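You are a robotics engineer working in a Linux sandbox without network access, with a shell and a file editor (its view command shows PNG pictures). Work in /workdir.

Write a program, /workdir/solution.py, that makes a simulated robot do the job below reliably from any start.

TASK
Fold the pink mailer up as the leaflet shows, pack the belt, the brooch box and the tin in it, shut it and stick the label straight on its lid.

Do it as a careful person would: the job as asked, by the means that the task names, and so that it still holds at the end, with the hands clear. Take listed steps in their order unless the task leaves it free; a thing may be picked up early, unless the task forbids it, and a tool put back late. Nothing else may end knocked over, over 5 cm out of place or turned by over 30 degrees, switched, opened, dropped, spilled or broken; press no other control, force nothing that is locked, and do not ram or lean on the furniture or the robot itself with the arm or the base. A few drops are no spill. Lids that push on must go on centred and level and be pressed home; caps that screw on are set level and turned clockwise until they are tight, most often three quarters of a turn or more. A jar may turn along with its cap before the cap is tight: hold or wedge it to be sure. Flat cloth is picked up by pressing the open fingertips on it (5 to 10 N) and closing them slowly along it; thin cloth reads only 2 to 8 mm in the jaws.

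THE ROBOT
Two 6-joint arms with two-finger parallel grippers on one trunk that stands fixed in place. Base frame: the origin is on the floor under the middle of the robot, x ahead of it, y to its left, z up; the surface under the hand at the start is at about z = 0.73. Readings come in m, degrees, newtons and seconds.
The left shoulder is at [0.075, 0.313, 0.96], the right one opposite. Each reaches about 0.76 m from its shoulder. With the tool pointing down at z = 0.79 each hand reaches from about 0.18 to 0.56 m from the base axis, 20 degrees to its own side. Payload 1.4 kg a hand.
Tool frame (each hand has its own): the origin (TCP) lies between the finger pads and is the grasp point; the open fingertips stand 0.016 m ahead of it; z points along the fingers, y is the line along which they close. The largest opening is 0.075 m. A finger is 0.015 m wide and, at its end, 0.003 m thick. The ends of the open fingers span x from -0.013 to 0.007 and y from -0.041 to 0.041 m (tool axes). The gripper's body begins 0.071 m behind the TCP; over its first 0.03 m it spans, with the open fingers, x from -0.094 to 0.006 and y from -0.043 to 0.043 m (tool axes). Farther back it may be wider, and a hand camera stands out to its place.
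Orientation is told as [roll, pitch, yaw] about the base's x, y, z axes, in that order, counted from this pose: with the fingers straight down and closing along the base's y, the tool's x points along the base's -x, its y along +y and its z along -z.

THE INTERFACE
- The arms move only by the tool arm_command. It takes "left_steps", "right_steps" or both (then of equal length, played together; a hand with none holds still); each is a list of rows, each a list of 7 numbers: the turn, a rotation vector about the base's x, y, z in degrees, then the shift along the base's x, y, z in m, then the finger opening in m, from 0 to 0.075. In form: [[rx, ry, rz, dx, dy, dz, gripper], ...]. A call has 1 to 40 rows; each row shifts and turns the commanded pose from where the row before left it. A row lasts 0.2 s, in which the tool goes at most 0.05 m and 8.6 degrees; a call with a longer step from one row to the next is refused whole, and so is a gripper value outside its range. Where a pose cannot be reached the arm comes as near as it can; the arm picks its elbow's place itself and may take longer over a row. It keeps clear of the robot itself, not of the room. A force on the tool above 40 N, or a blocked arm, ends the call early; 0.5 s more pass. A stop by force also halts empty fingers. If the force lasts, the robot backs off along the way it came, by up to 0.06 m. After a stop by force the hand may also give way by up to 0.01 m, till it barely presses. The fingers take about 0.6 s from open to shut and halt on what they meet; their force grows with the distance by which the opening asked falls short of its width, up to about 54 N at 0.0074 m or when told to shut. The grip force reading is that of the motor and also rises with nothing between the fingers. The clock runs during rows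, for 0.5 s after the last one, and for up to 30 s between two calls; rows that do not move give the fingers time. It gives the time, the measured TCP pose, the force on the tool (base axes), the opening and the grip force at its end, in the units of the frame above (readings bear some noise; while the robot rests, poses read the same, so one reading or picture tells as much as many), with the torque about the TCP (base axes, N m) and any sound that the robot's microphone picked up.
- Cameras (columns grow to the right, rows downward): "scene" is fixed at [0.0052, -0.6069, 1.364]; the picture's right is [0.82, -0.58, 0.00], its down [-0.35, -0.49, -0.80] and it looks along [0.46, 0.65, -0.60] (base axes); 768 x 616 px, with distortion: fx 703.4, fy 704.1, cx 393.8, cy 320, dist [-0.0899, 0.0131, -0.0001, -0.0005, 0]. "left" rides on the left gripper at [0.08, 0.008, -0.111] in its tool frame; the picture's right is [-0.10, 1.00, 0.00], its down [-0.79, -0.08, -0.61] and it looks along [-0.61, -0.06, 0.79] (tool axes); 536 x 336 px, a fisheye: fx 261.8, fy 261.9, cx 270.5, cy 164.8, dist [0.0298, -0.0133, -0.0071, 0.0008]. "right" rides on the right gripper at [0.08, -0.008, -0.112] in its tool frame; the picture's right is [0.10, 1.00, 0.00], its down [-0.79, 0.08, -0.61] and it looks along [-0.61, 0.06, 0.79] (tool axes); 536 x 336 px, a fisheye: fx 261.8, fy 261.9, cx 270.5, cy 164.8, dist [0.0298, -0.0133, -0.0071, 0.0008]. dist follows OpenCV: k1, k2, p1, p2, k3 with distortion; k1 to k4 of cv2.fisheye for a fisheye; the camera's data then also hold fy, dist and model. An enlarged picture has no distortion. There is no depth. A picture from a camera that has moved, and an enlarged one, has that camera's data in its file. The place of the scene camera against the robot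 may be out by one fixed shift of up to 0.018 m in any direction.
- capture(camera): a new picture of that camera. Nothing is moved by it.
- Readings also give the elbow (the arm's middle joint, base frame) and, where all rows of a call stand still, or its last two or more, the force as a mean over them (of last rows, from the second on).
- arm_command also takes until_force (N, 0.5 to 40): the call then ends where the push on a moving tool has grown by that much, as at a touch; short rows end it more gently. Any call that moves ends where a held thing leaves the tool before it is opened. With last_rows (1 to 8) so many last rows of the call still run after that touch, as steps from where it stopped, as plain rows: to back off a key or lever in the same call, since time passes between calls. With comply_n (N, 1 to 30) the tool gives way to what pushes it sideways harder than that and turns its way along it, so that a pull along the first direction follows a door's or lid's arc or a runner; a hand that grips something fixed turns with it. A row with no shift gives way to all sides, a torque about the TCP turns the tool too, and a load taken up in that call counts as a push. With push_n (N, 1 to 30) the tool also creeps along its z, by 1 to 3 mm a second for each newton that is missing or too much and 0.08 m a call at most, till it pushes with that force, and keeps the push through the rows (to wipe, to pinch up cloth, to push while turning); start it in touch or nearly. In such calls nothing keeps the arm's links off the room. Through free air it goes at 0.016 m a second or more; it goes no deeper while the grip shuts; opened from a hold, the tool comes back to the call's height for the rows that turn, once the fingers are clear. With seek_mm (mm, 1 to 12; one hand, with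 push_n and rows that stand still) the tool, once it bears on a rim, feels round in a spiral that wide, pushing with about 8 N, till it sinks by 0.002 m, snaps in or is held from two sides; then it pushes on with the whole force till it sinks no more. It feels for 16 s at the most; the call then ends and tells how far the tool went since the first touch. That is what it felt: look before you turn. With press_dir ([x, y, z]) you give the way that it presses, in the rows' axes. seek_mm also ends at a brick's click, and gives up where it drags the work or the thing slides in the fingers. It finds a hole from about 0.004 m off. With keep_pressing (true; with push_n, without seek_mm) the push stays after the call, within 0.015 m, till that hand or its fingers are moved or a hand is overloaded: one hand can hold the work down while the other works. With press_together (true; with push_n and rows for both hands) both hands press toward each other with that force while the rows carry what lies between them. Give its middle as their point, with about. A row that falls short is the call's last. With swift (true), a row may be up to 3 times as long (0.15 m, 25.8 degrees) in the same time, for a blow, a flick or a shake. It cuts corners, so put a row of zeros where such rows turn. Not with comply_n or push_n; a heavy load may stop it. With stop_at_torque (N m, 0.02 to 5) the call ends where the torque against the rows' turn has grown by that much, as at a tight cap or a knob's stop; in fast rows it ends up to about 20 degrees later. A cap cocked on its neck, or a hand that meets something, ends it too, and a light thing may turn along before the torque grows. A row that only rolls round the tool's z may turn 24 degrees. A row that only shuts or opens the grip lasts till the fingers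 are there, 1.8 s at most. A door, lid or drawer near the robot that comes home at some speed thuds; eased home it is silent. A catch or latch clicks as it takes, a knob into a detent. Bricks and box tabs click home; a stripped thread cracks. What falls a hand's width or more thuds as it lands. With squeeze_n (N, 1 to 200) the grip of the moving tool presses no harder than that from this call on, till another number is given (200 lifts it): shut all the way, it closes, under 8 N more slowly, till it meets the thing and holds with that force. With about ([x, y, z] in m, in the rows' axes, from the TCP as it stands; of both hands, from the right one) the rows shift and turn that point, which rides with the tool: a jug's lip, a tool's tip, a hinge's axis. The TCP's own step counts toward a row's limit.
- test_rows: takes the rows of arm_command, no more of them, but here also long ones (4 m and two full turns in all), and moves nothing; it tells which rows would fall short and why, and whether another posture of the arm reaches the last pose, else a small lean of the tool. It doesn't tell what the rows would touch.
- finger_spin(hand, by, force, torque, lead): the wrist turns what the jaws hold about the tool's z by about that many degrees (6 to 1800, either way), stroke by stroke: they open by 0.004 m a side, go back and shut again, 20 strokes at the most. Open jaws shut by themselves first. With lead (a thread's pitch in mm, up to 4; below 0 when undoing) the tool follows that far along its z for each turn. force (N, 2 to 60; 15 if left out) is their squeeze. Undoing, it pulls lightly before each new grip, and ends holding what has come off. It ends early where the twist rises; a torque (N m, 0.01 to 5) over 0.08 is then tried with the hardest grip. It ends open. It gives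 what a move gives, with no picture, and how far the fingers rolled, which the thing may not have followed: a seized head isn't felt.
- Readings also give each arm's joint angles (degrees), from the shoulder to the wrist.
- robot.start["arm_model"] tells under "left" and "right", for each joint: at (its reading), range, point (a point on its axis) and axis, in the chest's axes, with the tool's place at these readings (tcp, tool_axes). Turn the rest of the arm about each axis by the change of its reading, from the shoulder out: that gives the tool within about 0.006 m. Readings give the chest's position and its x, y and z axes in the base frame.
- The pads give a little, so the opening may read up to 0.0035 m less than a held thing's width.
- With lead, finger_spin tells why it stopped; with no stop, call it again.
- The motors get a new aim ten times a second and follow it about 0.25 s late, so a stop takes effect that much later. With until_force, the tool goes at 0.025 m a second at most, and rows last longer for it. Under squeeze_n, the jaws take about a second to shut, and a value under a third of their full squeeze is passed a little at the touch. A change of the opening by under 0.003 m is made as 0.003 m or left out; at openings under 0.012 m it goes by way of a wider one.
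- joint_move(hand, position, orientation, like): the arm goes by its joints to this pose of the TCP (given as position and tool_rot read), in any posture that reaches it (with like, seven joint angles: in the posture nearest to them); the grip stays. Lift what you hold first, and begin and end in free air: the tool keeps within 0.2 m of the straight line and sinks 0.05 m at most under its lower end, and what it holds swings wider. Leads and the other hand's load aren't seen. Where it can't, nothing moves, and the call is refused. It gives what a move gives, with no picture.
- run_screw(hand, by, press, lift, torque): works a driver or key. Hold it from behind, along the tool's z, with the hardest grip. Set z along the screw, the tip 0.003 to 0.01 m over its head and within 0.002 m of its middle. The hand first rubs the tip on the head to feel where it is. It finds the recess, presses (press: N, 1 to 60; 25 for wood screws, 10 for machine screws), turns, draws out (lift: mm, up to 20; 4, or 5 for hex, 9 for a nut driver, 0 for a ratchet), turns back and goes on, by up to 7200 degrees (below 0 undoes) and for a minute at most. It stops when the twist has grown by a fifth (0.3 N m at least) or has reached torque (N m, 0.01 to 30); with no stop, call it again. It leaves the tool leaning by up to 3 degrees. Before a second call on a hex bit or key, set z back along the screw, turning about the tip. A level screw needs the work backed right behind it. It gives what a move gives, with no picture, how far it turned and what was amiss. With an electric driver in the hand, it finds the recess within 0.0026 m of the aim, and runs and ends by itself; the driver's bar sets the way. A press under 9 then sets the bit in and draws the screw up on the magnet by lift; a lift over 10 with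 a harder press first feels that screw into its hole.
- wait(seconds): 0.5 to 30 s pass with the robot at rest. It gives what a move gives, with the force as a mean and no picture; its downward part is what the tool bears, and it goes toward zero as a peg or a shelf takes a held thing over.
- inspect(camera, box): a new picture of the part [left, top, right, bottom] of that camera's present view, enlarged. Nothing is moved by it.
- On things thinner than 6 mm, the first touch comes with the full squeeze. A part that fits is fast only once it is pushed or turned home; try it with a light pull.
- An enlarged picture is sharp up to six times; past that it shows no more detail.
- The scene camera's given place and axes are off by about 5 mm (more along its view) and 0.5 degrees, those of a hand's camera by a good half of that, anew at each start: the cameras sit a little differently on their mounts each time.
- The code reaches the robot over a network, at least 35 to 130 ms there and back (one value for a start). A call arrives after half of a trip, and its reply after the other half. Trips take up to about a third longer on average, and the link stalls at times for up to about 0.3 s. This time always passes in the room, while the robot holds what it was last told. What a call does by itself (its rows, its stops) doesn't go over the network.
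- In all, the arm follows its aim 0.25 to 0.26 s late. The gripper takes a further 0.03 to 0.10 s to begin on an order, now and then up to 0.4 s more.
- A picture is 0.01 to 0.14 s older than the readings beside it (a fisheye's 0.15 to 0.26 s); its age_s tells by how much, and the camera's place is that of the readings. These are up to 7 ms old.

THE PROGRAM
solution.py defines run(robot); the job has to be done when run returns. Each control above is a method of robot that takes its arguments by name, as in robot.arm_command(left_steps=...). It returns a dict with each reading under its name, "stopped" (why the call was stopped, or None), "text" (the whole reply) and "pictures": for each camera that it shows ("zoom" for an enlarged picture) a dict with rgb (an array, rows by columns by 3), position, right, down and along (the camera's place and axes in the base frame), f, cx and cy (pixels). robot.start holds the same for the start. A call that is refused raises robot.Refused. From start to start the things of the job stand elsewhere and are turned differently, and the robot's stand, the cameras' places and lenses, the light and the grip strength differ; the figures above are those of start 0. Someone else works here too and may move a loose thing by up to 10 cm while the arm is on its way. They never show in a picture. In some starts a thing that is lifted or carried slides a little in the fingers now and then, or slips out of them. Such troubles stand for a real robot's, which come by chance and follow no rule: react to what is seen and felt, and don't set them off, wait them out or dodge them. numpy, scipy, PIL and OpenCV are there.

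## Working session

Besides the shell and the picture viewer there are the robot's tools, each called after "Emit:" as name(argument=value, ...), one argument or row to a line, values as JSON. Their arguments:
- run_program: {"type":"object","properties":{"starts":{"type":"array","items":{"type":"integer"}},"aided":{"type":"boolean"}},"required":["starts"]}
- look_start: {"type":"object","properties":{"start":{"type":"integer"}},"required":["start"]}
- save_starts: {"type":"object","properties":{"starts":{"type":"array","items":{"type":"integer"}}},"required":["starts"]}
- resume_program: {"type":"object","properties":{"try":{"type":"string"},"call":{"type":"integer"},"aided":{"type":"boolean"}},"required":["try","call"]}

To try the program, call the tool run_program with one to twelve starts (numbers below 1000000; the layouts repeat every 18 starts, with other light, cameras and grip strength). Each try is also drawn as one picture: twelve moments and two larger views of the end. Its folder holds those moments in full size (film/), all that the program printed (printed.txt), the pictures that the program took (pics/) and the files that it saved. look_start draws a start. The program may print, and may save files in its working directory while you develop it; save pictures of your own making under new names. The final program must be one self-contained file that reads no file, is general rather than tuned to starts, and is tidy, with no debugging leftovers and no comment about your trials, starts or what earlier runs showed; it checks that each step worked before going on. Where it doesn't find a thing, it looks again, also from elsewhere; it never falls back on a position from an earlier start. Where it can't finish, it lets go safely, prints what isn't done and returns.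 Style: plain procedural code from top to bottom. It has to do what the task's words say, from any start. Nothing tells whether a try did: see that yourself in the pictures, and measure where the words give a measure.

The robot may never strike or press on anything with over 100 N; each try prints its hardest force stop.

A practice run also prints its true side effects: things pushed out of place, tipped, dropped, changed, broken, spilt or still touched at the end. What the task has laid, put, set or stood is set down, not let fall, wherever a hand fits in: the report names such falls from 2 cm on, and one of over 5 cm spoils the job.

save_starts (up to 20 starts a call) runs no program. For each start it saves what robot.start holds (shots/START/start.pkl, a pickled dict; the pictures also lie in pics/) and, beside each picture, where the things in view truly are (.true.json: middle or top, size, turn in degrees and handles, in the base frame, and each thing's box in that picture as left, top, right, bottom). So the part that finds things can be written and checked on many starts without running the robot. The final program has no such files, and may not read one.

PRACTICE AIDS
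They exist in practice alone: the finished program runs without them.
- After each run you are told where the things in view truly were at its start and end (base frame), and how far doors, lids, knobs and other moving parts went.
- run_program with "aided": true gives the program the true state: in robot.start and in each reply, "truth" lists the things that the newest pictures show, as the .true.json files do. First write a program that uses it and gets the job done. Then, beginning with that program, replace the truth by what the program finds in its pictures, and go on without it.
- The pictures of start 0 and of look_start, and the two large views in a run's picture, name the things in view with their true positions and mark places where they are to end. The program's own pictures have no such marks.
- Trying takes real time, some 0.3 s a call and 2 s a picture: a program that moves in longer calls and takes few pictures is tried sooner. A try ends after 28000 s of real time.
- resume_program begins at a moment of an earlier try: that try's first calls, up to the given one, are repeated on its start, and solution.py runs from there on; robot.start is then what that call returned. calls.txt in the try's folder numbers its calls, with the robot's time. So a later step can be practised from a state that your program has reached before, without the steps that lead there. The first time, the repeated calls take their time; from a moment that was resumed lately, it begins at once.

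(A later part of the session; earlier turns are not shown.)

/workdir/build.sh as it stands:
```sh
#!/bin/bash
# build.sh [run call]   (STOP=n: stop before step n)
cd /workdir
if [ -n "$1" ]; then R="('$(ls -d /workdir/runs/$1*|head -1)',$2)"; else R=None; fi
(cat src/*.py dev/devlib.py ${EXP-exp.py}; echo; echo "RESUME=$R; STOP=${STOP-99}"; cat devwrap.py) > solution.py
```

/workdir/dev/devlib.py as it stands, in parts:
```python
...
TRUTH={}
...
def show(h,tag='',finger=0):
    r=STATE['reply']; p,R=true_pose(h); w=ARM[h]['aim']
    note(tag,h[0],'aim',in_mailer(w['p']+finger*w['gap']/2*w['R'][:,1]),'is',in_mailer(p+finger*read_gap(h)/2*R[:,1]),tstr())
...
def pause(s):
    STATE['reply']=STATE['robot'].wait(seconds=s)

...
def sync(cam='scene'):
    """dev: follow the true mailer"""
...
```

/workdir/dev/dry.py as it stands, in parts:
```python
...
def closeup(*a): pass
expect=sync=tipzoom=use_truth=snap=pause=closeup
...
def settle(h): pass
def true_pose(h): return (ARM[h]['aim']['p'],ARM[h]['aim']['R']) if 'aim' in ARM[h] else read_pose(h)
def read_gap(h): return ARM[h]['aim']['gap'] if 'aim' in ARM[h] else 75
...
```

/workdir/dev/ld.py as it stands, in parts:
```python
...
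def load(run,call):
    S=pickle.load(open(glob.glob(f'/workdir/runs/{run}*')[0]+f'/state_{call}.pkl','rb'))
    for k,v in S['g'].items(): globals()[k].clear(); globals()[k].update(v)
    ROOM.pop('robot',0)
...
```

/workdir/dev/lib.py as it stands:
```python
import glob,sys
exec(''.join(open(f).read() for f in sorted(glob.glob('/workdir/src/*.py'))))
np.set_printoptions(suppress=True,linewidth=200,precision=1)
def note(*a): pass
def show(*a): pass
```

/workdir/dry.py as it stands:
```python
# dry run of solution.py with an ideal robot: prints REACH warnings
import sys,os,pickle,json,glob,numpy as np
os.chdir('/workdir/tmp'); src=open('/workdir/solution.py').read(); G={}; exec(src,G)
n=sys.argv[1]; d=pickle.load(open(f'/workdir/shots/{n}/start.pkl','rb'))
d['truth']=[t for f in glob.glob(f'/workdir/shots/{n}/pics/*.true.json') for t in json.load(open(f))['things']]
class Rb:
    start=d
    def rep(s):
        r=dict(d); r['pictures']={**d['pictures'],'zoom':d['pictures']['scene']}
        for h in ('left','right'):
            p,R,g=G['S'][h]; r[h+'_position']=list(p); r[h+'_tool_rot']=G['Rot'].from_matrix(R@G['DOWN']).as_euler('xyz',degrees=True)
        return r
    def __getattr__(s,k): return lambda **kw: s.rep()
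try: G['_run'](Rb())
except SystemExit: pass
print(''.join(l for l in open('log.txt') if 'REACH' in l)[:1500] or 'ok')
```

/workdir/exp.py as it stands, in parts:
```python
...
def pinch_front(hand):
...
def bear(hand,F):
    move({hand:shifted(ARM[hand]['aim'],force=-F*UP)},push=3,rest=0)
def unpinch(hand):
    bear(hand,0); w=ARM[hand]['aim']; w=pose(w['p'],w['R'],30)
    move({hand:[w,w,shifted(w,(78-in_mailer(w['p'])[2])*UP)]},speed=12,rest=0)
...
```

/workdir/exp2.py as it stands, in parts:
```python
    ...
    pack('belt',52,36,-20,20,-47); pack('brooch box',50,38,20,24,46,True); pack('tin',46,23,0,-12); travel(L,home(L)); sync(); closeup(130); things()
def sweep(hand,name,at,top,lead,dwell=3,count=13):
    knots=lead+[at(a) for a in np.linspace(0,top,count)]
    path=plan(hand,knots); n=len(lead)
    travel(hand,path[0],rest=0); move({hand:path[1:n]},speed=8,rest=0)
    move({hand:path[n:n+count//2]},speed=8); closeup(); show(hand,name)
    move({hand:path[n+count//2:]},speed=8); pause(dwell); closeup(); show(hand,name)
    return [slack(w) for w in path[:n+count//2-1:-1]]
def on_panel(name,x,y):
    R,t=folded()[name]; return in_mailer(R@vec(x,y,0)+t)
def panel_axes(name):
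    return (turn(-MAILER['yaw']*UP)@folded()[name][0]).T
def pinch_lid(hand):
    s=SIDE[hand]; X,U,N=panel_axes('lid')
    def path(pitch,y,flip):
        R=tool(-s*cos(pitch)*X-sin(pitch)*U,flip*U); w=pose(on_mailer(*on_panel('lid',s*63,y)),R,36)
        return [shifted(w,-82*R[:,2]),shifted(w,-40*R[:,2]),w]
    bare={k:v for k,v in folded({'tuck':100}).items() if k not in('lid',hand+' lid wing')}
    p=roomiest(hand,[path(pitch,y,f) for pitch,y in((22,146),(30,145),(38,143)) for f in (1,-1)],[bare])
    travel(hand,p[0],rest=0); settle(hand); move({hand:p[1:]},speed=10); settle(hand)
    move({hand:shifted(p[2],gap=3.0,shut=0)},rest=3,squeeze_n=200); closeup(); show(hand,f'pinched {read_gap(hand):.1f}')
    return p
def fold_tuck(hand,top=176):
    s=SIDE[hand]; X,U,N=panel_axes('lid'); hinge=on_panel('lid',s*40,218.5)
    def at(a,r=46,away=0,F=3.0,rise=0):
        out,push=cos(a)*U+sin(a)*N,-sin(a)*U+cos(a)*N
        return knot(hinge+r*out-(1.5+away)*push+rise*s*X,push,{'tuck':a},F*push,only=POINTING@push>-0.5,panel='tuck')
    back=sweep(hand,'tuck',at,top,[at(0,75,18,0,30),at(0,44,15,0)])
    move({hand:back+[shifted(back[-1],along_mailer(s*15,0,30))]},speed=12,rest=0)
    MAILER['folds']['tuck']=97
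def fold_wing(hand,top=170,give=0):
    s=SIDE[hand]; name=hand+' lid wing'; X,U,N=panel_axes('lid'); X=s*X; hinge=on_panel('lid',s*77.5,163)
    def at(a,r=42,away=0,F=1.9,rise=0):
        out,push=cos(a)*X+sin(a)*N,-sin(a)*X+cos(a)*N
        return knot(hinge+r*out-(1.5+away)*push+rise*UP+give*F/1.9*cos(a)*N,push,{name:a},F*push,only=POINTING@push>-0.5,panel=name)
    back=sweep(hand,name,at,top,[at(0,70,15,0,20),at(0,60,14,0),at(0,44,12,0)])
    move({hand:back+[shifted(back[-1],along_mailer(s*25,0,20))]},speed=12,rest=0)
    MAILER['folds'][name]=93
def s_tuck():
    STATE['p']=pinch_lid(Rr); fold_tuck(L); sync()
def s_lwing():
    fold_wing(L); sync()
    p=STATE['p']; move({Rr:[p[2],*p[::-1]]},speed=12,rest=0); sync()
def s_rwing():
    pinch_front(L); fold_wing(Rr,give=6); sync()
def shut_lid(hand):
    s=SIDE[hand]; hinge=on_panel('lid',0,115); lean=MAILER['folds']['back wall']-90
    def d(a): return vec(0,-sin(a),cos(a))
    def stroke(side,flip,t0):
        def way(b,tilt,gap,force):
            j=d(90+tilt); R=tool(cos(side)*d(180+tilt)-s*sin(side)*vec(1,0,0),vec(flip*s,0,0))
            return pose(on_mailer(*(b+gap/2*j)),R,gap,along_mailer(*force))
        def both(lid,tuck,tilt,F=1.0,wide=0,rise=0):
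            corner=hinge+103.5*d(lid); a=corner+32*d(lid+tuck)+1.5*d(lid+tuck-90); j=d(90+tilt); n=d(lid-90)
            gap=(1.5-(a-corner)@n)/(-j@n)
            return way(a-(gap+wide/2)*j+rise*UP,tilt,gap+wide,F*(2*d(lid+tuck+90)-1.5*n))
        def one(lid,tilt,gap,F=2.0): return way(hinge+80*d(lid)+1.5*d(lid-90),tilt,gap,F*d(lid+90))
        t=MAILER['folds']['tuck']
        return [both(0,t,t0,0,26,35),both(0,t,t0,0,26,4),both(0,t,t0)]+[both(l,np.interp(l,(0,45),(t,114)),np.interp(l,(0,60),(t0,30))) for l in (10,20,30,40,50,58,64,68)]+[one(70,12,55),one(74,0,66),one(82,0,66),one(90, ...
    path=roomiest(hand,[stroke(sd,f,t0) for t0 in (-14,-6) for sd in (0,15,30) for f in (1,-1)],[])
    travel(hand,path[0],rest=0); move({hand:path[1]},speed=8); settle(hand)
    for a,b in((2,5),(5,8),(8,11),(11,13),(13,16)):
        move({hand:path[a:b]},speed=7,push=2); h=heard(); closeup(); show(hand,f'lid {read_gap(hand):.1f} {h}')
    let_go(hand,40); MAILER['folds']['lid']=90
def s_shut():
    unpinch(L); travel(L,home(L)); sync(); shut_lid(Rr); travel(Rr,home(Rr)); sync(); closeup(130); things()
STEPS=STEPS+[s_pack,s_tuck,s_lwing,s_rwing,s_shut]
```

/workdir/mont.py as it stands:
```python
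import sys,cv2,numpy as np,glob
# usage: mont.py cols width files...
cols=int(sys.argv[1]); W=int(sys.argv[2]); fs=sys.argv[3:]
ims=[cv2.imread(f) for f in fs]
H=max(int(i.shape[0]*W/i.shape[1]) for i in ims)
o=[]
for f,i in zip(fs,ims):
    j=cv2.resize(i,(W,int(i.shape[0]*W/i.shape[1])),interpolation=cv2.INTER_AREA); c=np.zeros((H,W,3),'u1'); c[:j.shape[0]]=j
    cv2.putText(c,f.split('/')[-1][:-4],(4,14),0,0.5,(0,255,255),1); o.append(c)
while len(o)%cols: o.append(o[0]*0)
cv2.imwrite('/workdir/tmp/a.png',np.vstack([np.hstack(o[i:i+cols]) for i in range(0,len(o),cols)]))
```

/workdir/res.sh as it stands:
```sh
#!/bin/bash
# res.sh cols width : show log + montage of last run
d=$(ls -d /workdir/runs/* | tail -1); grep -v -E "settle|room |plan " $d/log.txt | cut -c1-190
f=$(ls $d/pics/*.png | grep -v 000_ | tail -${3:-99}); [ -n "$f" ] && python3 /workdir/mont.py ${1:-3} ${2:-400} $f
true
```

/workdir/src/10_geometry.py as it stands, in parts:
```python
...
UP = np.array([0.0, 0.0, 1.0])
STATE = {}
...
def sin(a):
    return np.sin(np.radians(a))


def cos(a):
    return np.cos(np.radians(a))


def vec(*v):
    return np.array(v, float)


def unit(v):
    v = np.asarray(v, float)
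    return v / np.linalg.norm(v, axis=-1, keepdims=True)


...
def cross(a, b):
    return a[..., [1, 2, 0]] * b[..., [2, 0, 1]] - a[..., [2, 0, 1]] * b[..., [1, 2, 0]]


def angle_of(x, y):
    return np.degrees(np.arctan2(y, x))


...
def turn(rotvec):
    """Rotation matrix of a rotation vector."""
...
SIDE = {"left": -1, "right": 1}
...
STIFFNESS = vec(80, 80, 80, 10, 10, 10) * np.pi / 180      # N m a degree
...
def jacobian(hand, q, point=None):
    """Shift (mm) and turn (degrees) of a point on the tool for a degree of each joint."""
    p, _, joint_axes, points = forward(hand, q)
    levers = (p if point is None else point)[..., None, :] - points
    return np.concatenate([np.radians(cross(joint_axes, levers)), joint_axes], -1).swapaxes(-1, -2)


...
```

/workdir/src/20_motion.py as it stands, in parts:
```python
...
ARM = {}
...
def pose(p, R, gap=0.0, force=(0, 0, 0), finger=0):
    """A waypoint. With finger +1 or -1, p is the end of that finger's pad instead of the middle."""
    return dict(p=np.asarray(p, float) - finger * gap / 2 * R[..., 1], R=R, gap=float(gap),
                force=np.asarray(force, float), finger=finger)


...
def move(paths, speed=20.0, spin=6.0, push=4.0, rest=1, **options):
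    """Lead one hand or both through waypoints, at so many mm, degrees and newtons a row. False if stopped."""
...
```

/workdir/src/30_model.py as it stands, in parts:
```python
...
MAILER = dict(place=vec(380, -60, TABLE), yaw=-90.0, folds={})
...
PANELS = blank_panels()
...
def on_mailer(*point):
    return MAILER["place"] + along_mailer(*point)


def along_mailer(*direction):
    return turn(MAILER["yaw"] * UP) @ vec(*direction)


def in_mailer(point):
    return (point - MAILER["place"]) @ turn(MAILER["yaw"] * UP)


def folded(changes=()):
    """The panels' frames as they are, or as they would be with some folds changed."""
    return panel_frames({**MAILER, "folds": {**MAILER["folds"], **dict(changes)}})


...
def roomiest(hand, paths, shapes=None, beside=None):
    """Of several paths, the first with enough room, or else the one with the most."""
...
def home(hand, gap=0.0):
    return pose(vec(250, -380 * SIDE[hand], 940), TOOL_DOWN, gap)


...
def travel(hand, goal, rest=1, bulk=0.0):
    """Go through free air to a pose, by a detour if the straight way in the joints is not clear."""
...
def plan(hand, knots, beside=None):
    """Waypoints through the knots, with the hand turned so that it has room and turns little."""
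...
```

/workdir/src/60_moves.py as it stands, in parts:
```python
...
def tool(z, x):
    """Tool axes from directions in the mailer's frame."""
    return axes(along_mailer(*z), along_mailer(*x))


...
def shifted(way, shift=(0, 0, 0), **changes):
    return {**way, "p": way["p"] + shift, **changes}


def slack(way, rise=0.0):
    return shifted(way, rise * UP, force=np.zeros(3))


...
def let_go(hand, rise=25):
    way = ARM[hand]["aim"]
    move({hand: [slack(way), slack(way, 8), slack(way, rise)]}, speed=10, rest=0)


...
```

View /workdir/tmp/a.png

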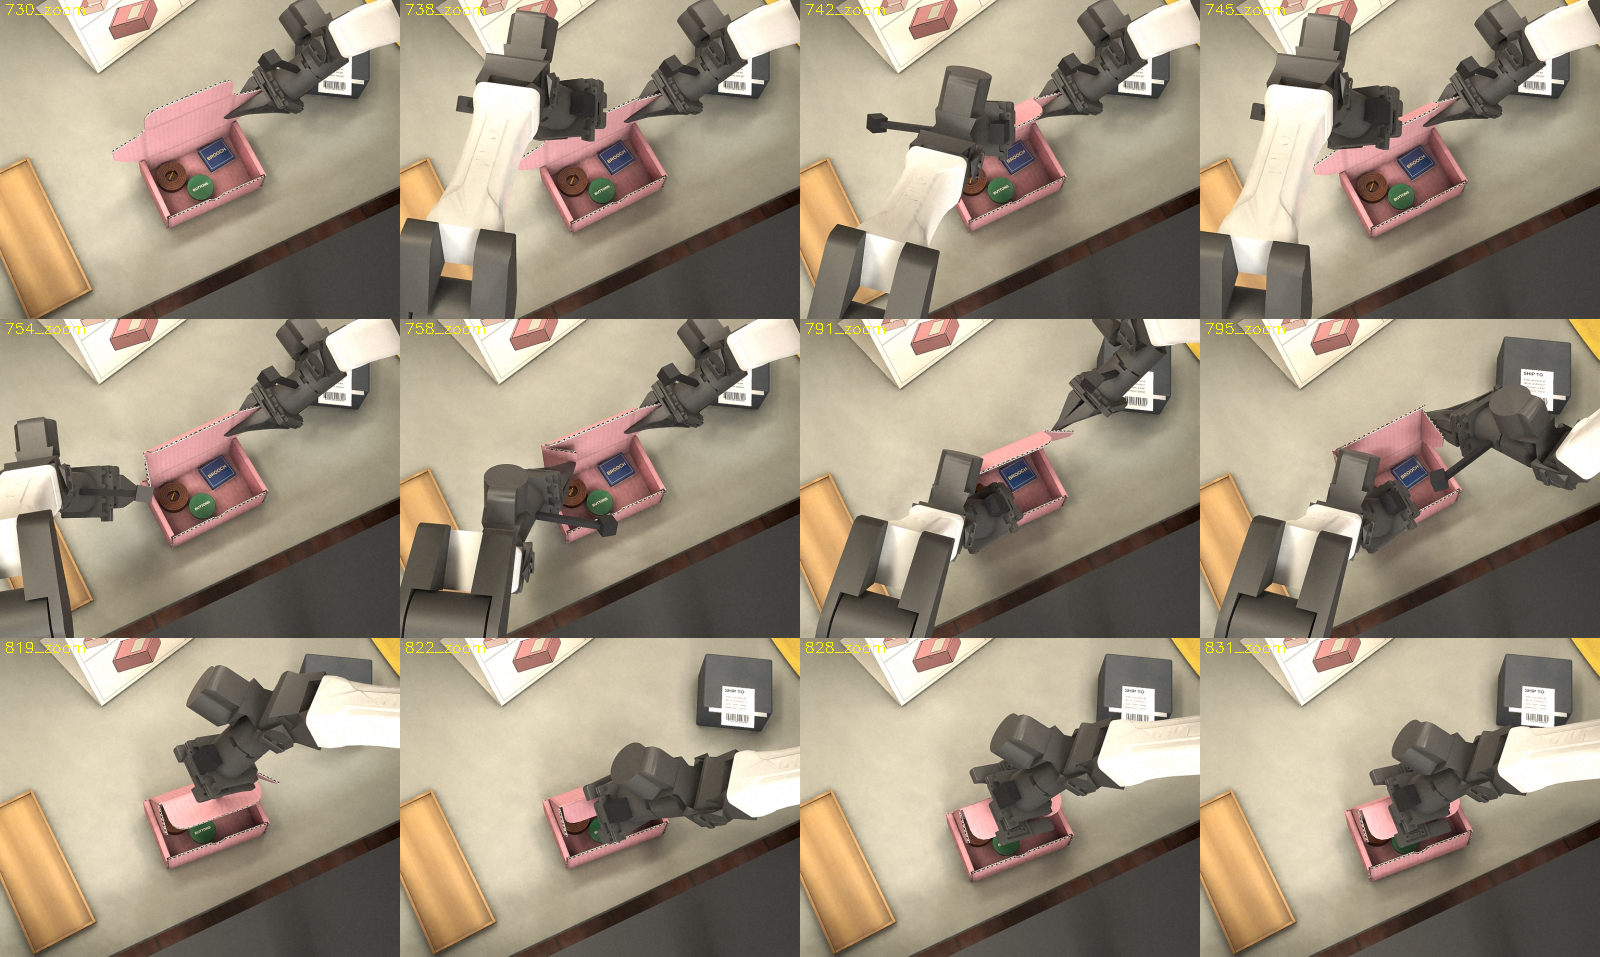

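```bash
cd /workdir; python3 - <<'E'
s=open('exp2.py').read()
a=s.index('def sweep('); b=s.index('def on_panel')
s=s[:a]+'''def softness(hand,direction):
    slopes=direction@jacobian(hand,ARM[hand]['q'])[:3]
    return float((np.degrees(slopes)/1000/STIFFNESS)@slopes)
def follow(hand,path,stride=2,most=4.0,**options):
    """Push something along waypoints, as hard as it takes to keep up with them."""
    extra=0.0
    for i in range(0,len(path),stride):
        part=path[i:i+stride]; ahead=unit(part[-1]['force'])
        for _ in range(3):
            move({hand:[shifted(w,force=w['force']+extra*unit(w['force'])) for w in part]},speed=8,rest=0,**options)
            lag=(part[-1]['p']-true_pose(hand)[0])@ahead
            show(hand,f'lag {lag:.0f} soft {softness(hand,ahead):.1f} extra {extra:.1f}')
            last,extra=extra,float(np.clip(extra+0.7*lag/softness(hand,ahead),-1,most))
            if lag<7 or last==most: break
            part=part[-1:]
    return lag
def sweep(hand,name,at,top,lead,dwell=3,count=13):
    knots=lead+[at(a) for a in np.linspace(0,top,count)]
    path=plan(hand,knots); n=len(lead)
    travel(hand,path[0],rest=0); move({hand:path[1:n+1]},speed=8,rest=0)
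    follow(hand,path[n+1:]); pause(dwell); closeup(); show(hand,name)
    return [slack(w) for w in path[:n+count//2-1:-1]]
'''+s[b:]
s=s.replace("""show(hand,f'pinched {read_gap(hand):.1f}')
    return p
""","""show(hand,f'pinched {read_gap(hand):.1f}')
    bear(hand,10); return p
def pinch_wing(hand):
    s=SIDE[hand]; name=hand+' lid wing'; X,U,N=panel_axes('lid'); grip=on_panel(name,s*100,180); out=panel_axes(name)[0]*s
    def path(a,flip):
        z=-cos(a)*U-sin(a)*out; R=tool(z,flip*cross(z,panel_axes(name)[2])); w=pose(on_mailer(*grip),R,30)
        return [shifted(w,-55*R[:,2]),w]
    bare={k:v for k,v in folded().items() if k!=name}
    p=roomiest(hand,[path(a,f) for a in (45,35,55,25) for f in (1,-1)],[bare])
    travel(hand,p[0],rest=0); settle(hand); move({hand:p[1]},speed=10); settle(hand)
    move({hand:shifted(p[1],gap=3.0,shut=0)},rest=3,squeeze_n=200); closeup(); show(hand,f'pinched {read_gap(hand):.1f}')
    move({hand:shifted(ARM[hand]['aim'],force=10*along_mailer(*unit(on_panel('lid',s*77.5,115)-grip)))},push=3,rest=0); return p
def release(hand,p):
    bear(hand,0); move({hand:[p[-1],*p[::-1]]},speed=12,rest=0)
""")
s=s.replace("""    p=STATE['p']; move({Rr:[p[2],*p[::-1]]},speed=12,rest=0); sync()
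def s_rwing():
    pinch_front(L); fold_wing(Rr,give=6); sync()
""","""    release(Rr,STATE['p']); sync()
def s_rwing():
    p=pinch_wing(L); fold_wing(Rr); sync(); release(L,p); sync()
""")
s=s.replace("unpinch(L); travel(L,home(L)); sync(); shut_lid(Rr)","travel(L,home(L)); sync(); shut_lid(Rr)")
s=s.replace("    let_go(hand,40); MAILER","    expect(TRUTH.get('lid',90)>80); let_go(hand,40); MAILER")
open('exp2.py','w').write(s)
E
cat dev/dry.py | head -50; EXP="exp.py exp2.py" python3 dev/dry.py 055 649 2>&1 | tail -20
```

```text
# dry run of exp.py's STEPS: python3 dev/dry.py RUN CALL [last]  (from a saved state)  or  x y yaw first ; V=1 lists all knots
import sys
exec(open('/workdir/dev/lib.py').read())
import pickle
def note(*a):
    if a and a[0] in('room','plan','hold','no plan at'): print(' ',*[round(x) if isinstance(x,float) and x<1e9 else x for x in a])
def closeup(*a): pass
expect=sync=tipzoom=use_truth=snap=pause=closeup
tstr=lambda:''
def truth(r=None): return {t['name']:t for t in __import__('json').load(open(glob.glob('/workdir/shots/13/**/*scene*.true.json',recursive=True)[0]))['things']} if r else {}
T0={}; TRUTH={}
[exec(open('/workdir/'+f).read(),globals()) for f in __import__('os').environ.get('EXP','exp.py').split()]
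exec(open('/workdir/dev/explain.py').read())
class Rb:
    start=pickle.load(open('/workdir/shots/16/start.pkl','rb'))
def send(rows,**o):
    STATE['reply'].setdefault('text','')
    w={h:ARM[h]['aim'] for h in HANDS}
    v=min(room_gaps(h,w[h],[w[other(h)]]).min() for h in rows)
    if v<3: print('  !!',list(rows),[in_mailer(w[h]['p']) for h in rows],round(v))
    return True
def settle(h): pass
def true_pose(h): return (ARM[h]['aim']['p'],ARM[h]['aim']['R']) if 'aim' in ARM[h] else read_pose(h)
def read_gap(h): return ARM[h]['aim']['gap'] if 'aim' in ARM[h] else 75
def relook(*a): pass
handzoom=closeup
last=99
if sys.argv[1][0]=='0' or int(sys.argv[1])<200:
    S=pickle.load(open(glob.glob(f'/workdir/runs/{sys.argv[1]}*')[0]+f'/state_{sys.argv[2]}.pkl','rb')); first=S['i']
    for k,v in S['g'].items(): globals()[k].clear(); globals()[k].update(v)
    STATE['robot']=Rb()
    if len(sys.argv)>3: last=int(sys.argv[3])
else:
    start_arms(Rb()); first=int(sys.argv[4]) if len(sys.argv)>4 else 1
    MAILER.update(place=vec(float(sys.argv[1]),float(sys.argv[2]),730),yaw=float(sys.argv[3]))
    for h in HANDS: rows_to(h,home(h))
import time
for s in STEPS[first:last]:
    t=time.time(); print('--',s.__name__)
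    try: s()
    except Failed as e: print('FAILED',e); break
    if time.time()-t>8: print('  (%.0f s)'%(time.time()-t))
-- s_tuck
  room right 73.20895472952134
    worst p[63. 57. 90.] tilt52 head-179 cam179 gap36 ik16 room12 +hands12 cardshort-17@[-21.   3. -19.]
  plan left 37
    0 p[-70.  84. 241.] tilt34 head-0 cam145 gap0 ik23 room240 +hands150 cardshort-33@[-7. -2. -3.]
    14 p[-40.  48. 121.] tilt34 head30 cam146 gap0 ik39 room171 +hands87 cardshort0@[ -4.  10. -55.]
-- s_lwing
  plan left 109
    0 p[-148.   79.  130.] tilt66 head-0 cam-77 gap0 ik20 room75 +hands75 cardshort-26@[ 4.  2. -3.]
    15 p[-37.  44. 111.] tilt66 head30 cam-47 gap0 ik17 room94 +hands93 cardshort6@[-30.  -5. -30.]
-- s_rwing
  room left 180.74137497920256
    worst p[-76.  35. 128.] tilt24 head93 cam-87 gap30 ik49 room124 +hands124 cardshort10@[ -2.  -8. -42.]
  plan right 92
    0 p[148.  77. 130.] tilt34 head-165 cam-165 gap0 ik25 room54 +hands54 cardshort-24@[ 4. -2. -3.]
    15 p[ 37.  45. 111.] tilt56 head150 cam-149 gap0 ik11 room61 +hands61 cardshort5@[ -8.  14. -70.]
-- s_shut
  room right 0.0
    worst p[ -0.  41. 194.] tilt33 head-157 cam-8 gap60 ik15 room181 +hands181 cardshort0@[ 4.  2. -3.]
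```

```bash
cd /workdir; EXP="exp.py exp2.py" ./build.sh 055 649; cat > r.sh <<'E'
#!/bin/bash
/workdir/res.sh "$@" | sed -E 's/ ([lr](be|fe|iw|ow|wt)|fw|bw)=-?[0-9]+//g'
E
chmod +x r.sh
```

```text
(no output)
```

Emit:
resume_program(
  try="055_start13",
  call=649,
  aided=true,
)

```text
start 13: the program ran to its end; ended at 1002 s after 165 calls; force stops 0; side effects: none; picture: runs/057_start13/film.png
truly, at the start (base frame, m): pink mailer middle [0.347, -0.066, 0.731], turned -88.0 degrees; belt middle [0.309, 0.276, 0.744], turned -87.0 degrees; pink mailer inside top [0.351, -0.066, 0.733], turned -88.0 degrees; brooch box middle [0.389, 0.281, 0.744], turned -83.0 degrees; tin middle [0.469, 0.285, 0.744], turned -87.0 degrees; label middle [0.414, -0.302, 0.805], turned -121.0 degrees; pink mailer front wall middle [0.263, -0.068, 0.731], turned to 0.0 degrees (shut 90.0, open 0.0); pink mailer back wall middle [0.432, -0.064, 0.731], turned to -0.0 degrees (shut 90.0, open 0.0); pink mailer right outer wall middle [0.35, -0.185, 0.731], turned to -0.0 degrees (shut 90.0, open 0.0); pink mailer right front ear middle [0.267, -0.177, 0.731], turned to -0.0 degrees (shut 90.0, open 0.0); pink mailer left outer wall middle [0.344, 0.053, 0.731], turned to -0.0 degrees (shut 90.0, open 0.0); pink mailer left front ear middle [0.261, 0.041, 0.731], turned to -0.0 degrees (shut 90.0, open 0.0); pink mailer right wall top middle [0.351, -0.219, 0.731], turned to 0.0 degrees (shut 90.0, open 0.0); pink mailer right back ear middle [0.433, -0.172, 0.731], turned to 0.0 degrees (shut 90.0, open 0.0); pink mailer left back ear middle [0.427, 0.045, 0.731], turned to 0.0 degrees (shut 90.0, open 0.0); pink mailer left wall top middle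 [0.343, 0.087, 0.731], turned to 0.0 degrees (shut 90.0, open 0.0)
truly, at the end (base frame, m): pink mailer middle [0.393, -0.021, 0.731], turned -101.0 degrees; belt middle [0.425, 0.021, 0.741], turned -60.0 degrees; pink mailer inside top [0.397, -0.022, 0.733], turned -101.0 degrees; brooch box middle [0.41, -0.071, 0.741], turned -94.0 degrees; tin middle [0.378, -0.007, 0.741], turned -98.0 degrees; label middle [0.414, -0.302, 0.805], turned -121.0 degrees; order tray middle [0.389, 0.281, 0.736], turned -87.0 degrees; label feeder middle [0.453, -0.326, 0.767], turned -121.0 degrees; pink mailer right lid wing middle [0.388, -0.121, 0.829], turned to -13.3 degrees (shut 90.0, open 0.0); pink mailer right wall top middle [0.376, -0.105, 0.793], turned to 89.5 degrees (shut 90.0, open 0.0); pink mailer right front ear middle [0.347, -0.099, 0.761], turned to 89.5 degrees (shut 90.0, open 0.0); pink mailer right outer wall middle [0.376, -0.108, 0.762], turned to 89.5 degrees (shut 90.0, open 0.0); pink mailer right inner wall middle [0.377, -0.101, 0.763], turned to 89.8 degrees (shut 90.0, open 0.0); pink mailer tuck flap middle [0.339, -0.01, 0.864], turned to 24.3 degrees (shut 90.0, open 0.0); pink mailer left front ear middle [0.38, 0.068, 0.761], turned to 89.5 degrees (shut 90.0, open 0.0); pink mailer left lid wing middle [0.406, 0.054, 0.808], turned to 91.7 degrees (shut 90.0, open 0.0)
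truly, parts that move: pink mailer front wall turns from 90 (shut) to 0 (open) degrees: 0 at the start, 0 to 89.7 on the way, 89.7 at the end; pink mailer back wall turns from 90 (shut) to 0 (open) degrees: -0 at the start, -0 to 91.3 on the way, 91.3 at the end; pink mailer right outer wall turns from 90 (shut) to 0 (open) degrees: -0 at the start, -0 to 89.6 on the way, 89.5 at the end; pink mailer right front ear turns from 90 (shut) to 0 (open) degrees: -0 at the start, -0 to 89.5 on the way, 89.5 at the end; pink mailer left outer wall turns from 90 (shut) to 0 (open) degrees: -0 at the start, -0 to 89.6 on the way, 89.6 at the end; pink mailer left front ear turns from 90 (shut) to 0 (open) degrees: -0 at the start, -0 to 89.5 on the way, 89.5 at the end; pink mailer right wall top turns from 90 (shut) to 0 (open) degrees: 0 at the start, 0 to 89.5 on the way, 89.5 at the end; pink mailer right back ear turns from 90 (shut) to 0 (open) degrees: 0 at the start, 0 to 0 on the way, 0 at the end
```

```bash
cd /workdir; ./r.sh 4 380 12
```

```text
649 ===== 12 s_tuck
672 pinched 2.3 r aim [63.  56.6 90.5] is [63.6 54.7 91. ] M[358 -22 731] -90 t0 llw=1 l=-1 tf=1
680 lag 2 soft 7.2 extra 0.0 l aim [-40.   40.2 208.7] is [-37.3  43.7 206.6] M[356 -23 732] -89 t0 llw=1 l=2 rlw=1 tf=12
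682 lag 13 soft 5.7 extra 0.2 l aim [-40.   21.3 194.1] is [-35.4  38.  199. ] M[356 -24 732] -89 t0 llw=1 l=2 rlw=1 tf=18
684 lag 7 soft 5.7 extra 1.8 l aim [-40.   21.3 194.1] is [-35.7  32.1 195.9] M[356 -24 732] -88 t0 llw=1 l=2 rlw=1 tf=27
686 lag 3 soft 5.7 extra 2.7 l aim [-40.   21.3 194.1] is [-35.2  28.  193.8] M[356 -24 732] -88 t0 llw=1 l=2 rlw=1 tf=35
688 lag 7 soft 3.7 extra 3.1 l aim [-40.   12.2 172.7] is [-34.1  35.3 178.3] M[356 -24 732] -88 t0 llw=1 l=2 rlw=2 tf=42
690 lag -10 soft 3.1 extra 4.0 l aim [-40.   14.3 150.4] is [-35.9  52.6 157.7] M[356 -24 732] -88 t0 llw=1 l=1 rlw=2 tf=30
692 lag -20 soft 4.0 extra 1.7 l aim [-40.   26.8 131.5] is [-34.1  61.6 146.8] M[356 -23 732] -88 t0 llw=1 l=1 rlw=2 tf=40
694 lag -23 soft 6.0 extra -1.0 l aim [-40.   47.7 120.7] is [-32.   73.  145.9] M[356 -23 732] -88 t0 llw=1 l=1 rlw=2 tf=55
696 tuck l aim [-40.   47.7 120.7] is [-31.9  72.8 145.5] M[356 -23 732] -88 t0 llw=1 l=1 rlw=2 tf=55
699 sync M[353 -21 732] -88 t0 llw=1 rlw=2 tf=36
699 ===== 13 s_lwing
707 lag 1 soft 5.1 extra 0.0 l aim [-117.5   38.1  110.3] is [-113.8   40.8  106.9] M[353 -21 732] -88 t0 llw=27 l=-1 rlw=2
709 lag -4 soft 3.9 extra 0.1 l aim [-105.4   20.5  110.1] is [-101.9   19.4  107.4] M[353 -21 732] -88 t0 llw=62 l=-1 rlw=2
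711 lag -4 soft 3.5 extra -0.6 l aim [-87.3  11.  110. ] is [-83.9   9.8 107.4] M[354 -21 732] -88 t0 llw=89 l=-1 rlw=2
713 lag -3 soft 5.0 extra -1.0 l aim [-66.3  11.4 110. ] is [-63.7  12.7 107.7] M[354 -20 732] -89 t0 llw=114 l=-1 rlw=2
715 lag -2 soft 5.2 extra -1.0 l aim [-47.   23.2 110.1] is [-44.6  24.  105.1] M[355 -20 732] -89 t0 llw=138 l=-1 rlw=1 tf=29
717 lag -0 soft 5.6 extra -1.0 l aim [-37.   39.9 110.3] is [-32.9  39.2 105.1] M[356 -19 732] -90 t0 llw=160 l=-1 rlw=1 tf=29
719 left lid wing l aim [-37.   39.9 110.3] is [-32.9  39.8 105.7] M[357 -19 732] -90 t0 llw=160 l=-1 tf=29
722 sync M[357 -19 732] -90 t0 llw=92 l=-1
727 sync M[357 -19 731] -90 t0 llw=92 l=-1 tf=29
727 ===== 14 s_rwing
750 pinched 1.9 l aim [-76.8  32.4 127.8] is [-74.2  33.  129.6] M[357 -20 732] -91 t0 llw=91 l=-1 tf=29
758 lag -7 soft 5.4 extra 0.0 r aim [117.6  40.4 110.7] is [114.4  34.2 110.4] M[347 -12 733] -98 t2 llw=99 l=1 rlw=3 tf=29
760 lag -1 soft 3.9 extra -0.9 r aim [105.3  22.6 111. ] is [103.3  23.5 110.9] M[343  -8 733] -102 t2 llw=103 l=1 rlw=3 tf=28
762 lag -3 soft 3.1 extra -1.0 r aim [ 87.1  13.3 111.1] is [ 84.3  16.1 113.5] M[337   0 733] -108 t2 llw=109 l=1 rlw=5 tf=24
764 lag -5 soft 4.5 extra -1.0 r aim [ 66.3  13.7 111.1] is [ 64.7  21.8 116.3] M[331   9 733] -114 t2 llw=115 l=2 rlw=4 tf=20
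766 lag -9 soft 4.7 extra -1.0 r aim [ 47.   25.5 111. ] is [ 45.4  35.9 114.8] M[330  12 733] -116 t2 llw=117 l=1 rlw=3 tf=18
768 lag -11 soft 5.3 extra -1.0 r aim [ 37.   42.2 110.7] is [ 32.6  53.  135.1] M[335  20 735] -113 t4 llw=116 l=4 rlw=2 tf=18
770 right lid wing r aim [ 37.   42.2 110.7] is [ 32.6  53.5 135.3] M[336  20 735] -113 t4 llw=116 l=4 rlw=2 tf=18
773 sync M[336  21 733] -115 t2 llw=118 l=2 rlw=1 tf=17
778 sync M[332  12 731] -114 t0 llw=92 l=-1 rlw=1 tf=22
778 ===== 15 s_shut
781 sync M[332  12 731] -114 t0 llw=92 l=-1 rlw=1 tf=22
796 lid 29.6  r aim [ -0.    2.8 165.3] is [ -0.4  -6.1 177.8] M[330  14 731] -115 t0 llw=92 l=16 rlw=1 tf=28
799 lid 34.2  r aim [ -0.  -19.1 105.5] is [-17.5 -16.1 120.5] M[367  10 731] -117 t0 llw=92 l=54 rlw=-9 tf=7
802 lid 39.1  r aim [ -0.  -24.9  79.2] is [ -9.2 -17.5  89.8] M[377  -5 731] -118 t0 llw=92 l=71 rlw=-19 tf=7
805 lid 66.1  r aim [ -0.  -55.3  86. ] is [ -4.  -48.6  87.7] M[368  -3 732] -115 t1 llw=92 l=78 rlw=-23 tf=18
808 lid 66.1  r aim [ -0.  -58.8  64. ] is [ -5.2 -51.1  69.8] M[368  -3 731] -115 t0 llw=92 l=87 rlw=-30 tf=16
813 sync M[393 -21 731] -101 t0 llw=92 rlw=-13 tf=24
814 belt[-48.  19.  11.] -60 t0 brooch box[45. 23. 11.] -94 t0 tin[-11. -21.  11.] -98 t0
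814 ===== 16 
```

```bash
cd /workdir; cat dev/lag.py dev/lib.py; python3 dev/lag.py 057 left 676 720 2>&1 | tail -30; python3 - <<'E'
import pickle
f=open('/workdir/runs/057_start13/replies.pkl','rb')
import numpy as np
np.set_printoptions(suppress=True,precision=1)
while 1:
    try: n,k,kw,r=pickle.load(f)
    except EOFError: break
    if k in('arm_command','wait') and 676<=n<=720: print(n,k,r['left_wrist_force'],r['left_wrist_torque'],r['left_joint angles'],r['right_wrist_force'])
E
```

```text
# lag.py RUN first hand : commanded minus read joint angles for each call from a saved state on
import sys,pickle
exec(open('/workdir/dev/lib.py').read())
d=glob.glob(f'/workdir/runs/{sys.argv[1]}*')[0]; S=pickle.load(open(f'{d}/state_{sys.argv[2]}.pkl','rb')); h=sys.argv[3]
p,R=S['g']['ARM'][h]['command']; t=p-TIP*R[:,2]; f=open(d+'/replies.pkl','rb')
while True:
    try: n,k,kw,r=pickle.load(f)
    except EOFError: break
    if k=='arm_command' and int(sys.argv[2])<n<=int(sys.argv[4]):
        for s in kw.get(h+'_steps',[]): R=turn(vec(*s[:3]))@R; t=t+1000*vec(*s[3:6])
        STATE['reply']=r; q=read_joints(h); c=inverse(h,t+TIP*R[:,2],R)[0]
        J=jacobian(h,q); tau=(c-q)*STIFFNESS; W=np.linalg.solve(np.degrees(J[:3]).T@np.eye(3)/1000 if 0 else np.c_[np.degrees(J[:3]).T/1000,J[3:].T],tau)
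        print(n,'q',q.round(),'cmd-q',(c-q).round(1),'push',W[:3],W[3:].round(2).tolist(),'read',r[h+'_wrist_force'],r[h+'_wrist_torque'])
import glob,sys
exec(''.join(open(f).read() for f in sorted(glob.glob('/workdir/src/*.py'))))
np.set_printoptions(suppress=True,linewidth=200,precision=1)
def note(*a): pass
def show(*a): pass
Traceback (most recent call last):
  File "/workdir/dev/lag.py", line 4, in <module>
    d=glob.glob(f'/workdir/runs/{sys.argv[1]}*')[0]; S=pickle.load(open(f'{d}/state_{sys.argv[2]}.pkl','rb')); h=sys.argv[3]
                                                                   ~~~~^^^^^^^^^^^^^^^^^^^^^^^^^^^^^^^^^^^^^
FileNotFoundError: [Errno 2] No such file or directory: '/workdir/runs/057_start13/state_left.pkl'
676 arm_command [-5.3, 3.4, -1.4] [0.0, 0.07, 0.0] [26.4, 26.5, 0.0, 73.4, 64.5, 57.9, -90.2] [0.3, 1.6, 12.0]
678 arm_command [8.5, -2.7, 2.2] [0.08, -0.02, -0.01] [29.9, 34.5, 0.0, 67.1, 72.2, 53.8, -88.0] [-0.5, -0.6, 11.9]
680 arm_command [4.9, -1.2, 2.9] [-0.04, -0.08, -0.01] [31.0, 29.0, 0.0, 76.1, 65.4, 55.2, -86.5] [-0.9, -1.5, 11.1]
682 arm_command [7.7, 0.1, 3.5] [-0.1, -0.02, -0.01] [32.3, 24.7, 0.0, 84.5, 57.1, 57.1, -84.5] [-2.5, -2.8, 12.4]
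684 arm_command [-0.1, 1.2, 1.4] [-0.03, -0.12, 0.12] [32.6, 24.6, 0.0, 85.3, 57.4, 57.0, -84.3] [-2.4, -1.4, 12.9]
686 arm_command [4.6, -0.3, 4.3] [-0.01, -0.08, 0.05] [32.7, 24.8, 0.0, 85.5, 58.0, 56.3, -84.3] [-2.6, -2.3, 11.9]
688 arm_command [6.6, -1.7, 6.7] [-0.06, 0.03, 0.01] [32.9, 23.9, 0.0, 90.8, 50.2, 58.0, -84.3] [-2.6, -1.2, 11.3]
690 arm_command [0.6, 1.1, 4.8] [-0.09, 0.04, 0.05] [32.2, 25.3, 0.0, 94.1, 42.6, 60.0, -85.1] [-0.6, -1.8, 11.8]
692 arm_command [4.4, -1.0, 3.4] [-0.03, 0.27, -0.01] [33.0, 21.7, 0.0, 104.3, 27.1, 63.0, -82.0] [-2.1, -0.9, 12.7]
694 arm_command [3.5, 0.1, 4.3] [-0.06, 0.25, -0.05] [38.4, 18.0, 0.0, 114.9, 9.5, 78.2, -78.2] [-1.7, -2.2, 12.7]
695 wait [1.7, 0.0, 3.1] [-0.05, 0.2, -0.05] [38.5, 18.1, 0.0, 114.9, 9.5, 78.2, -78.2] [-1.8, -1.1, 12.8]
698 arm_command [-1.2, 1.2, -1.7] [-0.02, -0.09, -0.01] [31.7, 21.4, 0.0, 87.8, 59.2, 56.2, -86.3] [-1.0, 0.1, 11.9]
701 arm_command [1.5, 0.8, 1.6] [-0.01, 0.05, 0.0] [4.6, 39.3, 0.0, 85.1, 63.1, 53.6, 64.2] [0.2, 1.0, 11.0]
703 arm_command [3.0, 0.0, 1.2] [0.02, 0.05, 0.04] [5.3, 40.1, 0.0, 87.6, 59.1, 53.6, 65.1] [0.1, 0.8, 11.4]
705 arm_command [5.6, 1.3, -1.4] [-0.03, 0.0, -0.03] [9.6, 39.4, 0.0, 94.0, 51.5, 53.5, 69.8] [-0.4, -1.4, 11.8]
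707 arm_command [3.6, 2.9, 0.7] [0.0, -0.05, -0.01] [10.4, 35.7, 0.0, 100.4, 46.5, 53.4, 71.3] [-1.4, -0.9, 12.4]
709 arm_command [3.6, 1.2, -1.3] [0.02, -0.03, -0.01] [13.4, 25.6, 0.0, 116.7, 28.8, 54.8, 77.8] [-0.4, -1.0, 11.6]
711 arm_command [1.8, 1.5, -0.7] [0.05, 0.02, -0.04] [21.7, 13.6, 0.0, 134.0, 5.1, 68.2, 88.1] [0.1, -0.2, 12.5]
713 arm_command [3.2, 0.9, 0.2] [0.03, 0.08, -0.06] [29.5, 11.7, 0.0, 135.7, -0.1, 80.5, 93.3] [0.1, 0.5, 11.3]
715 arm_command [-1.7, 1.8, 0.6] [-0.01, 0.0, -0.04] [30.2, 16.0, 0.0, 141.3, -20.1, 78.9, 95.3] [0.6, 0.5, 11.7]
717 arm_command [0.1, 0.9, 2.1] [0.05, 0.04, -0.06] [29.5, 23.9, 0.0, 144.8, -42.2, 76.4, 96.8] [0.1, 0.0, 11.1]
718 wait [-1.0, 0.2, 1.5] [0.01, 0.06, 0.0] [29.4, 23.9, 0.0, 144.8, -42.3, 76.4, 96.8] [-0.4, 0.4, 11.8]
```

```bash
cd /workdir
python3 - <<'E'
s=open('exp2.py').read()
a=s.index('def softness('); b=s.index('def on_panel')
s=s[:a]+'''def softness(hand,direction):
    slopes=direction@jacobian(hand,ARM[hand]['q'])[:3]
    return float((np.degrees(slopes)/1000/STIFFNESS)@slopes)
def flap_axes(name,spot):
    """In the mailer's frame: a point of a flap's crease, the way out along the unfolded flap, and the way it folds."""
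    R,t=folded({name:0})[name]; M=turn(MAILER['yaw']*UP)
    return in_mailer(R@vec(*spot,0)+t),R@PANELS[name]['out']@M,R[:,2]@M
def follow(hand,path,hinge,axis,stride=2,most=3.0):
    """Push a flap round its crease along waypoints, as hard as it takes to keep up with them."""
    hinge,axis,extra=on_mailer(*hinge),along_mailer(*axis),0.0
    for i in range(0,len(path),stride):
        part,lag=path[i:i+stride],0.0
        for _ in range(3):
            move({hand:[shifted(w,force=turn(-lag/2*axis)@(w['force']+extra*unit(w['force']))) for w in part]},speed=8,rest=0)
            w=part[-1]; p,R=true_pose(hand); tip=w['finger']*w['gap']/2
            aimed,got=cross(axis,w['p']+tip*w['R'][:,1]-hinge),cross(axis,p+tip*R[:,1]-hinge)
            lag=angle_of(got@aimed,cross(got,aimed)@axis)
            show(hand,f'lag {lag:.0f} r {np.linalg.norm(got):.0f} extra {extra:.1f}',w['finger'])
            last,extra=extra,float(np.clip(extra+0.7*np.radians(lag)*np.linalg.norm(aimed)/softness(hand,unit(aimed)),-0.5,most))
            if lag<10 or last==most: break
            part=part[-1:]
    return lag
def wrap_flap(hand,name,spot,F,leans,reach=42,squeeze=True):
    """Fold a flap over with one finger, while the other goes behind the panel that it hangs on."""
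    hinge,out,N=flap_axes(name,spot); axis=cross(out,N)
    def stroke(lean,flip):
        z=-cos(lean)*out+sin(lean)*axis; R=tool(z,flip*cross(N,z)); B=int(np.sign(R[:,1]@along_mailer(*N)))
        def at(a,r=reach,away=0,F=F):
            push=-sin(a)*out+cos(a)*N
            p=hinge+r*(cos(a)*out+sin(a)*N)-(1.5+away+3.0*max(cos(a),0)+4*abs(sin(lean)*sin(a)))*push
            gap=((p-hinge)@N+11)*np.interp(a,(30,75),(0,1))
            return pose(on_mailer(*p),R,gap,F*along_mailer(*push),B)
        return [at(0,85,14,0),at(0,reach,12,0)]+[at(a) for a in np.arange(0,166,15)]
    path=roomiest(hand,[stroke(lean,flip) for lean in leans for flip in (1,-1)],[{k:v for k,v in folded().items() if k not in(name,PANELS[name]['parent'])}])
    travel(hand,path[0],rest=0); move({hand:path[1]},speed=10); settle(hand); move({hand:path[2]},speed=6,rest=0)
    follow(hand,path[3:] if squeeze else path[3:-1],hinge,axis)
    if squeeze:
        move({hand:dict(pose(on_mailer(*(hinge-reach*out+1.5*N)),path[0]['R'],6),shut=0)},rest=3,squeeze_n=200)
    pause(3); closeup(); show(hand,f'{name} {read_gap(hand):.1f}')
    back=[slack(w) for w in path[:7:-1]]
    return back+[shifted(back[-1],along_mailer(*(30*out)))]
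'''+s[b:]
a=s.index('def pinch_wing('); b=s.index('def release(')
s=s[:a]+s[b:]
a=s.index('def fold_tuck('); b=s.index('def shut_lid(')
s=s[:a]+'''def s_tuck():
    STATE['p']=pinch_lid(Rr); back=wrap_flap(L,'tuck',(-30,218.5),4.5,(15,25,5,35)); move({L:back},speed=12,rest=0); sync()
def s_lwing():
    STATE['back']=wrap_flap(L,'left lid wing',(-77.5,170),1.6,(-30,-24,-38)); bear(L,10); sync()
    release(Rr,STATE['p']); sync()
def s_rwing():
    back=wrap_flap(Rr,'right lid wing',(77.5,170),1.6,(30,24,38),squeeze=False); move({Rr:back},speed=12,rest=0); sync()
    bear(L,0); move({L:STATE['back']},speed=12,rest=0); sync()
'''+s[b:]
open('exp2.py','w').write(s)
E
EXP="exp.py exp2.py" python3 dev/dry.py 055 649 2>&1 | tail -20
```

```text
-- s_tuck
  room right 73.20895472952134
    worst p[63. 57. 90.] tilt52 head-179 cam179 gap36 ik16 room12 +hands12 cardshort-17@[-21.   3. -19.]
  room left 0.0
    worst p[-30.  78. 251.] tilt35 head-1 cam-179 gap-0 ik16 room255 +hands114 cardshort-72@[ 4. -2. -3.]
-- s_lwing
  room left 11.63507294260127
    worst p[-37.  56. 117.] tilt66 head-0 cam-178 gap24 ik27 room70 +hands70 cardshort3@[-67.  14. -70.]
-- s_rwing
  room right 103.87075793439773
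    worst p[ 37.  56. 117.] tilt60 head-179 cam-2 gap24 ik32 room20 +hands20 cardshort8@[ -56.    0. -102.]
-- s_shut
Traceback (most recent call last):
  File "/workdir/dev/dry.py", line 40, in <module>
    try: s()
         ~^^
  File "<string>", line 123, in s_shut
  File "<string>", line 117, in shut_lid
  File "<string>", line 115, in stroke
KeyError: 'tuck'
```

```bash
cd /workdir; python3 - <<'E'
s=open('exp2.py').read()
s=s.replace("    back=[slack(w) for w in path[:7:-1]]\n","    back=[slack(w) for w in path[:7:-1]]; MAILER['folds'][name]=95\n")
open('exp2.py','w').write(s)
E
EXP="exp.py exp2.py" python3 dev/dry.py 055 649 2>&1 | tail -8;  EXP="exp.py exp2.py" ./build.sh 055 649
```

```text
  room left 428.4668707070974
    worst p[-37.  56. 117.] tilt60 head-1 cam-178 gap24 ik33 room83 +hands83 cardshort15@[-28. -10. -55.]
-- s_rwing
  room right 205.351224487011
    worst p[162.  76. 117.] tilt52 head-179 cam179 gap-0 ik37 room8 +hands8 cardshort-72@[-79.  14. -70.]
-- s_shut
  room right 0.0
    worst p[  0.  41. 195.] tilt33 head-157 cam-8 gap61 ik14 room182 +hands182 cardshort0@[ 4.  2. -3.]
```

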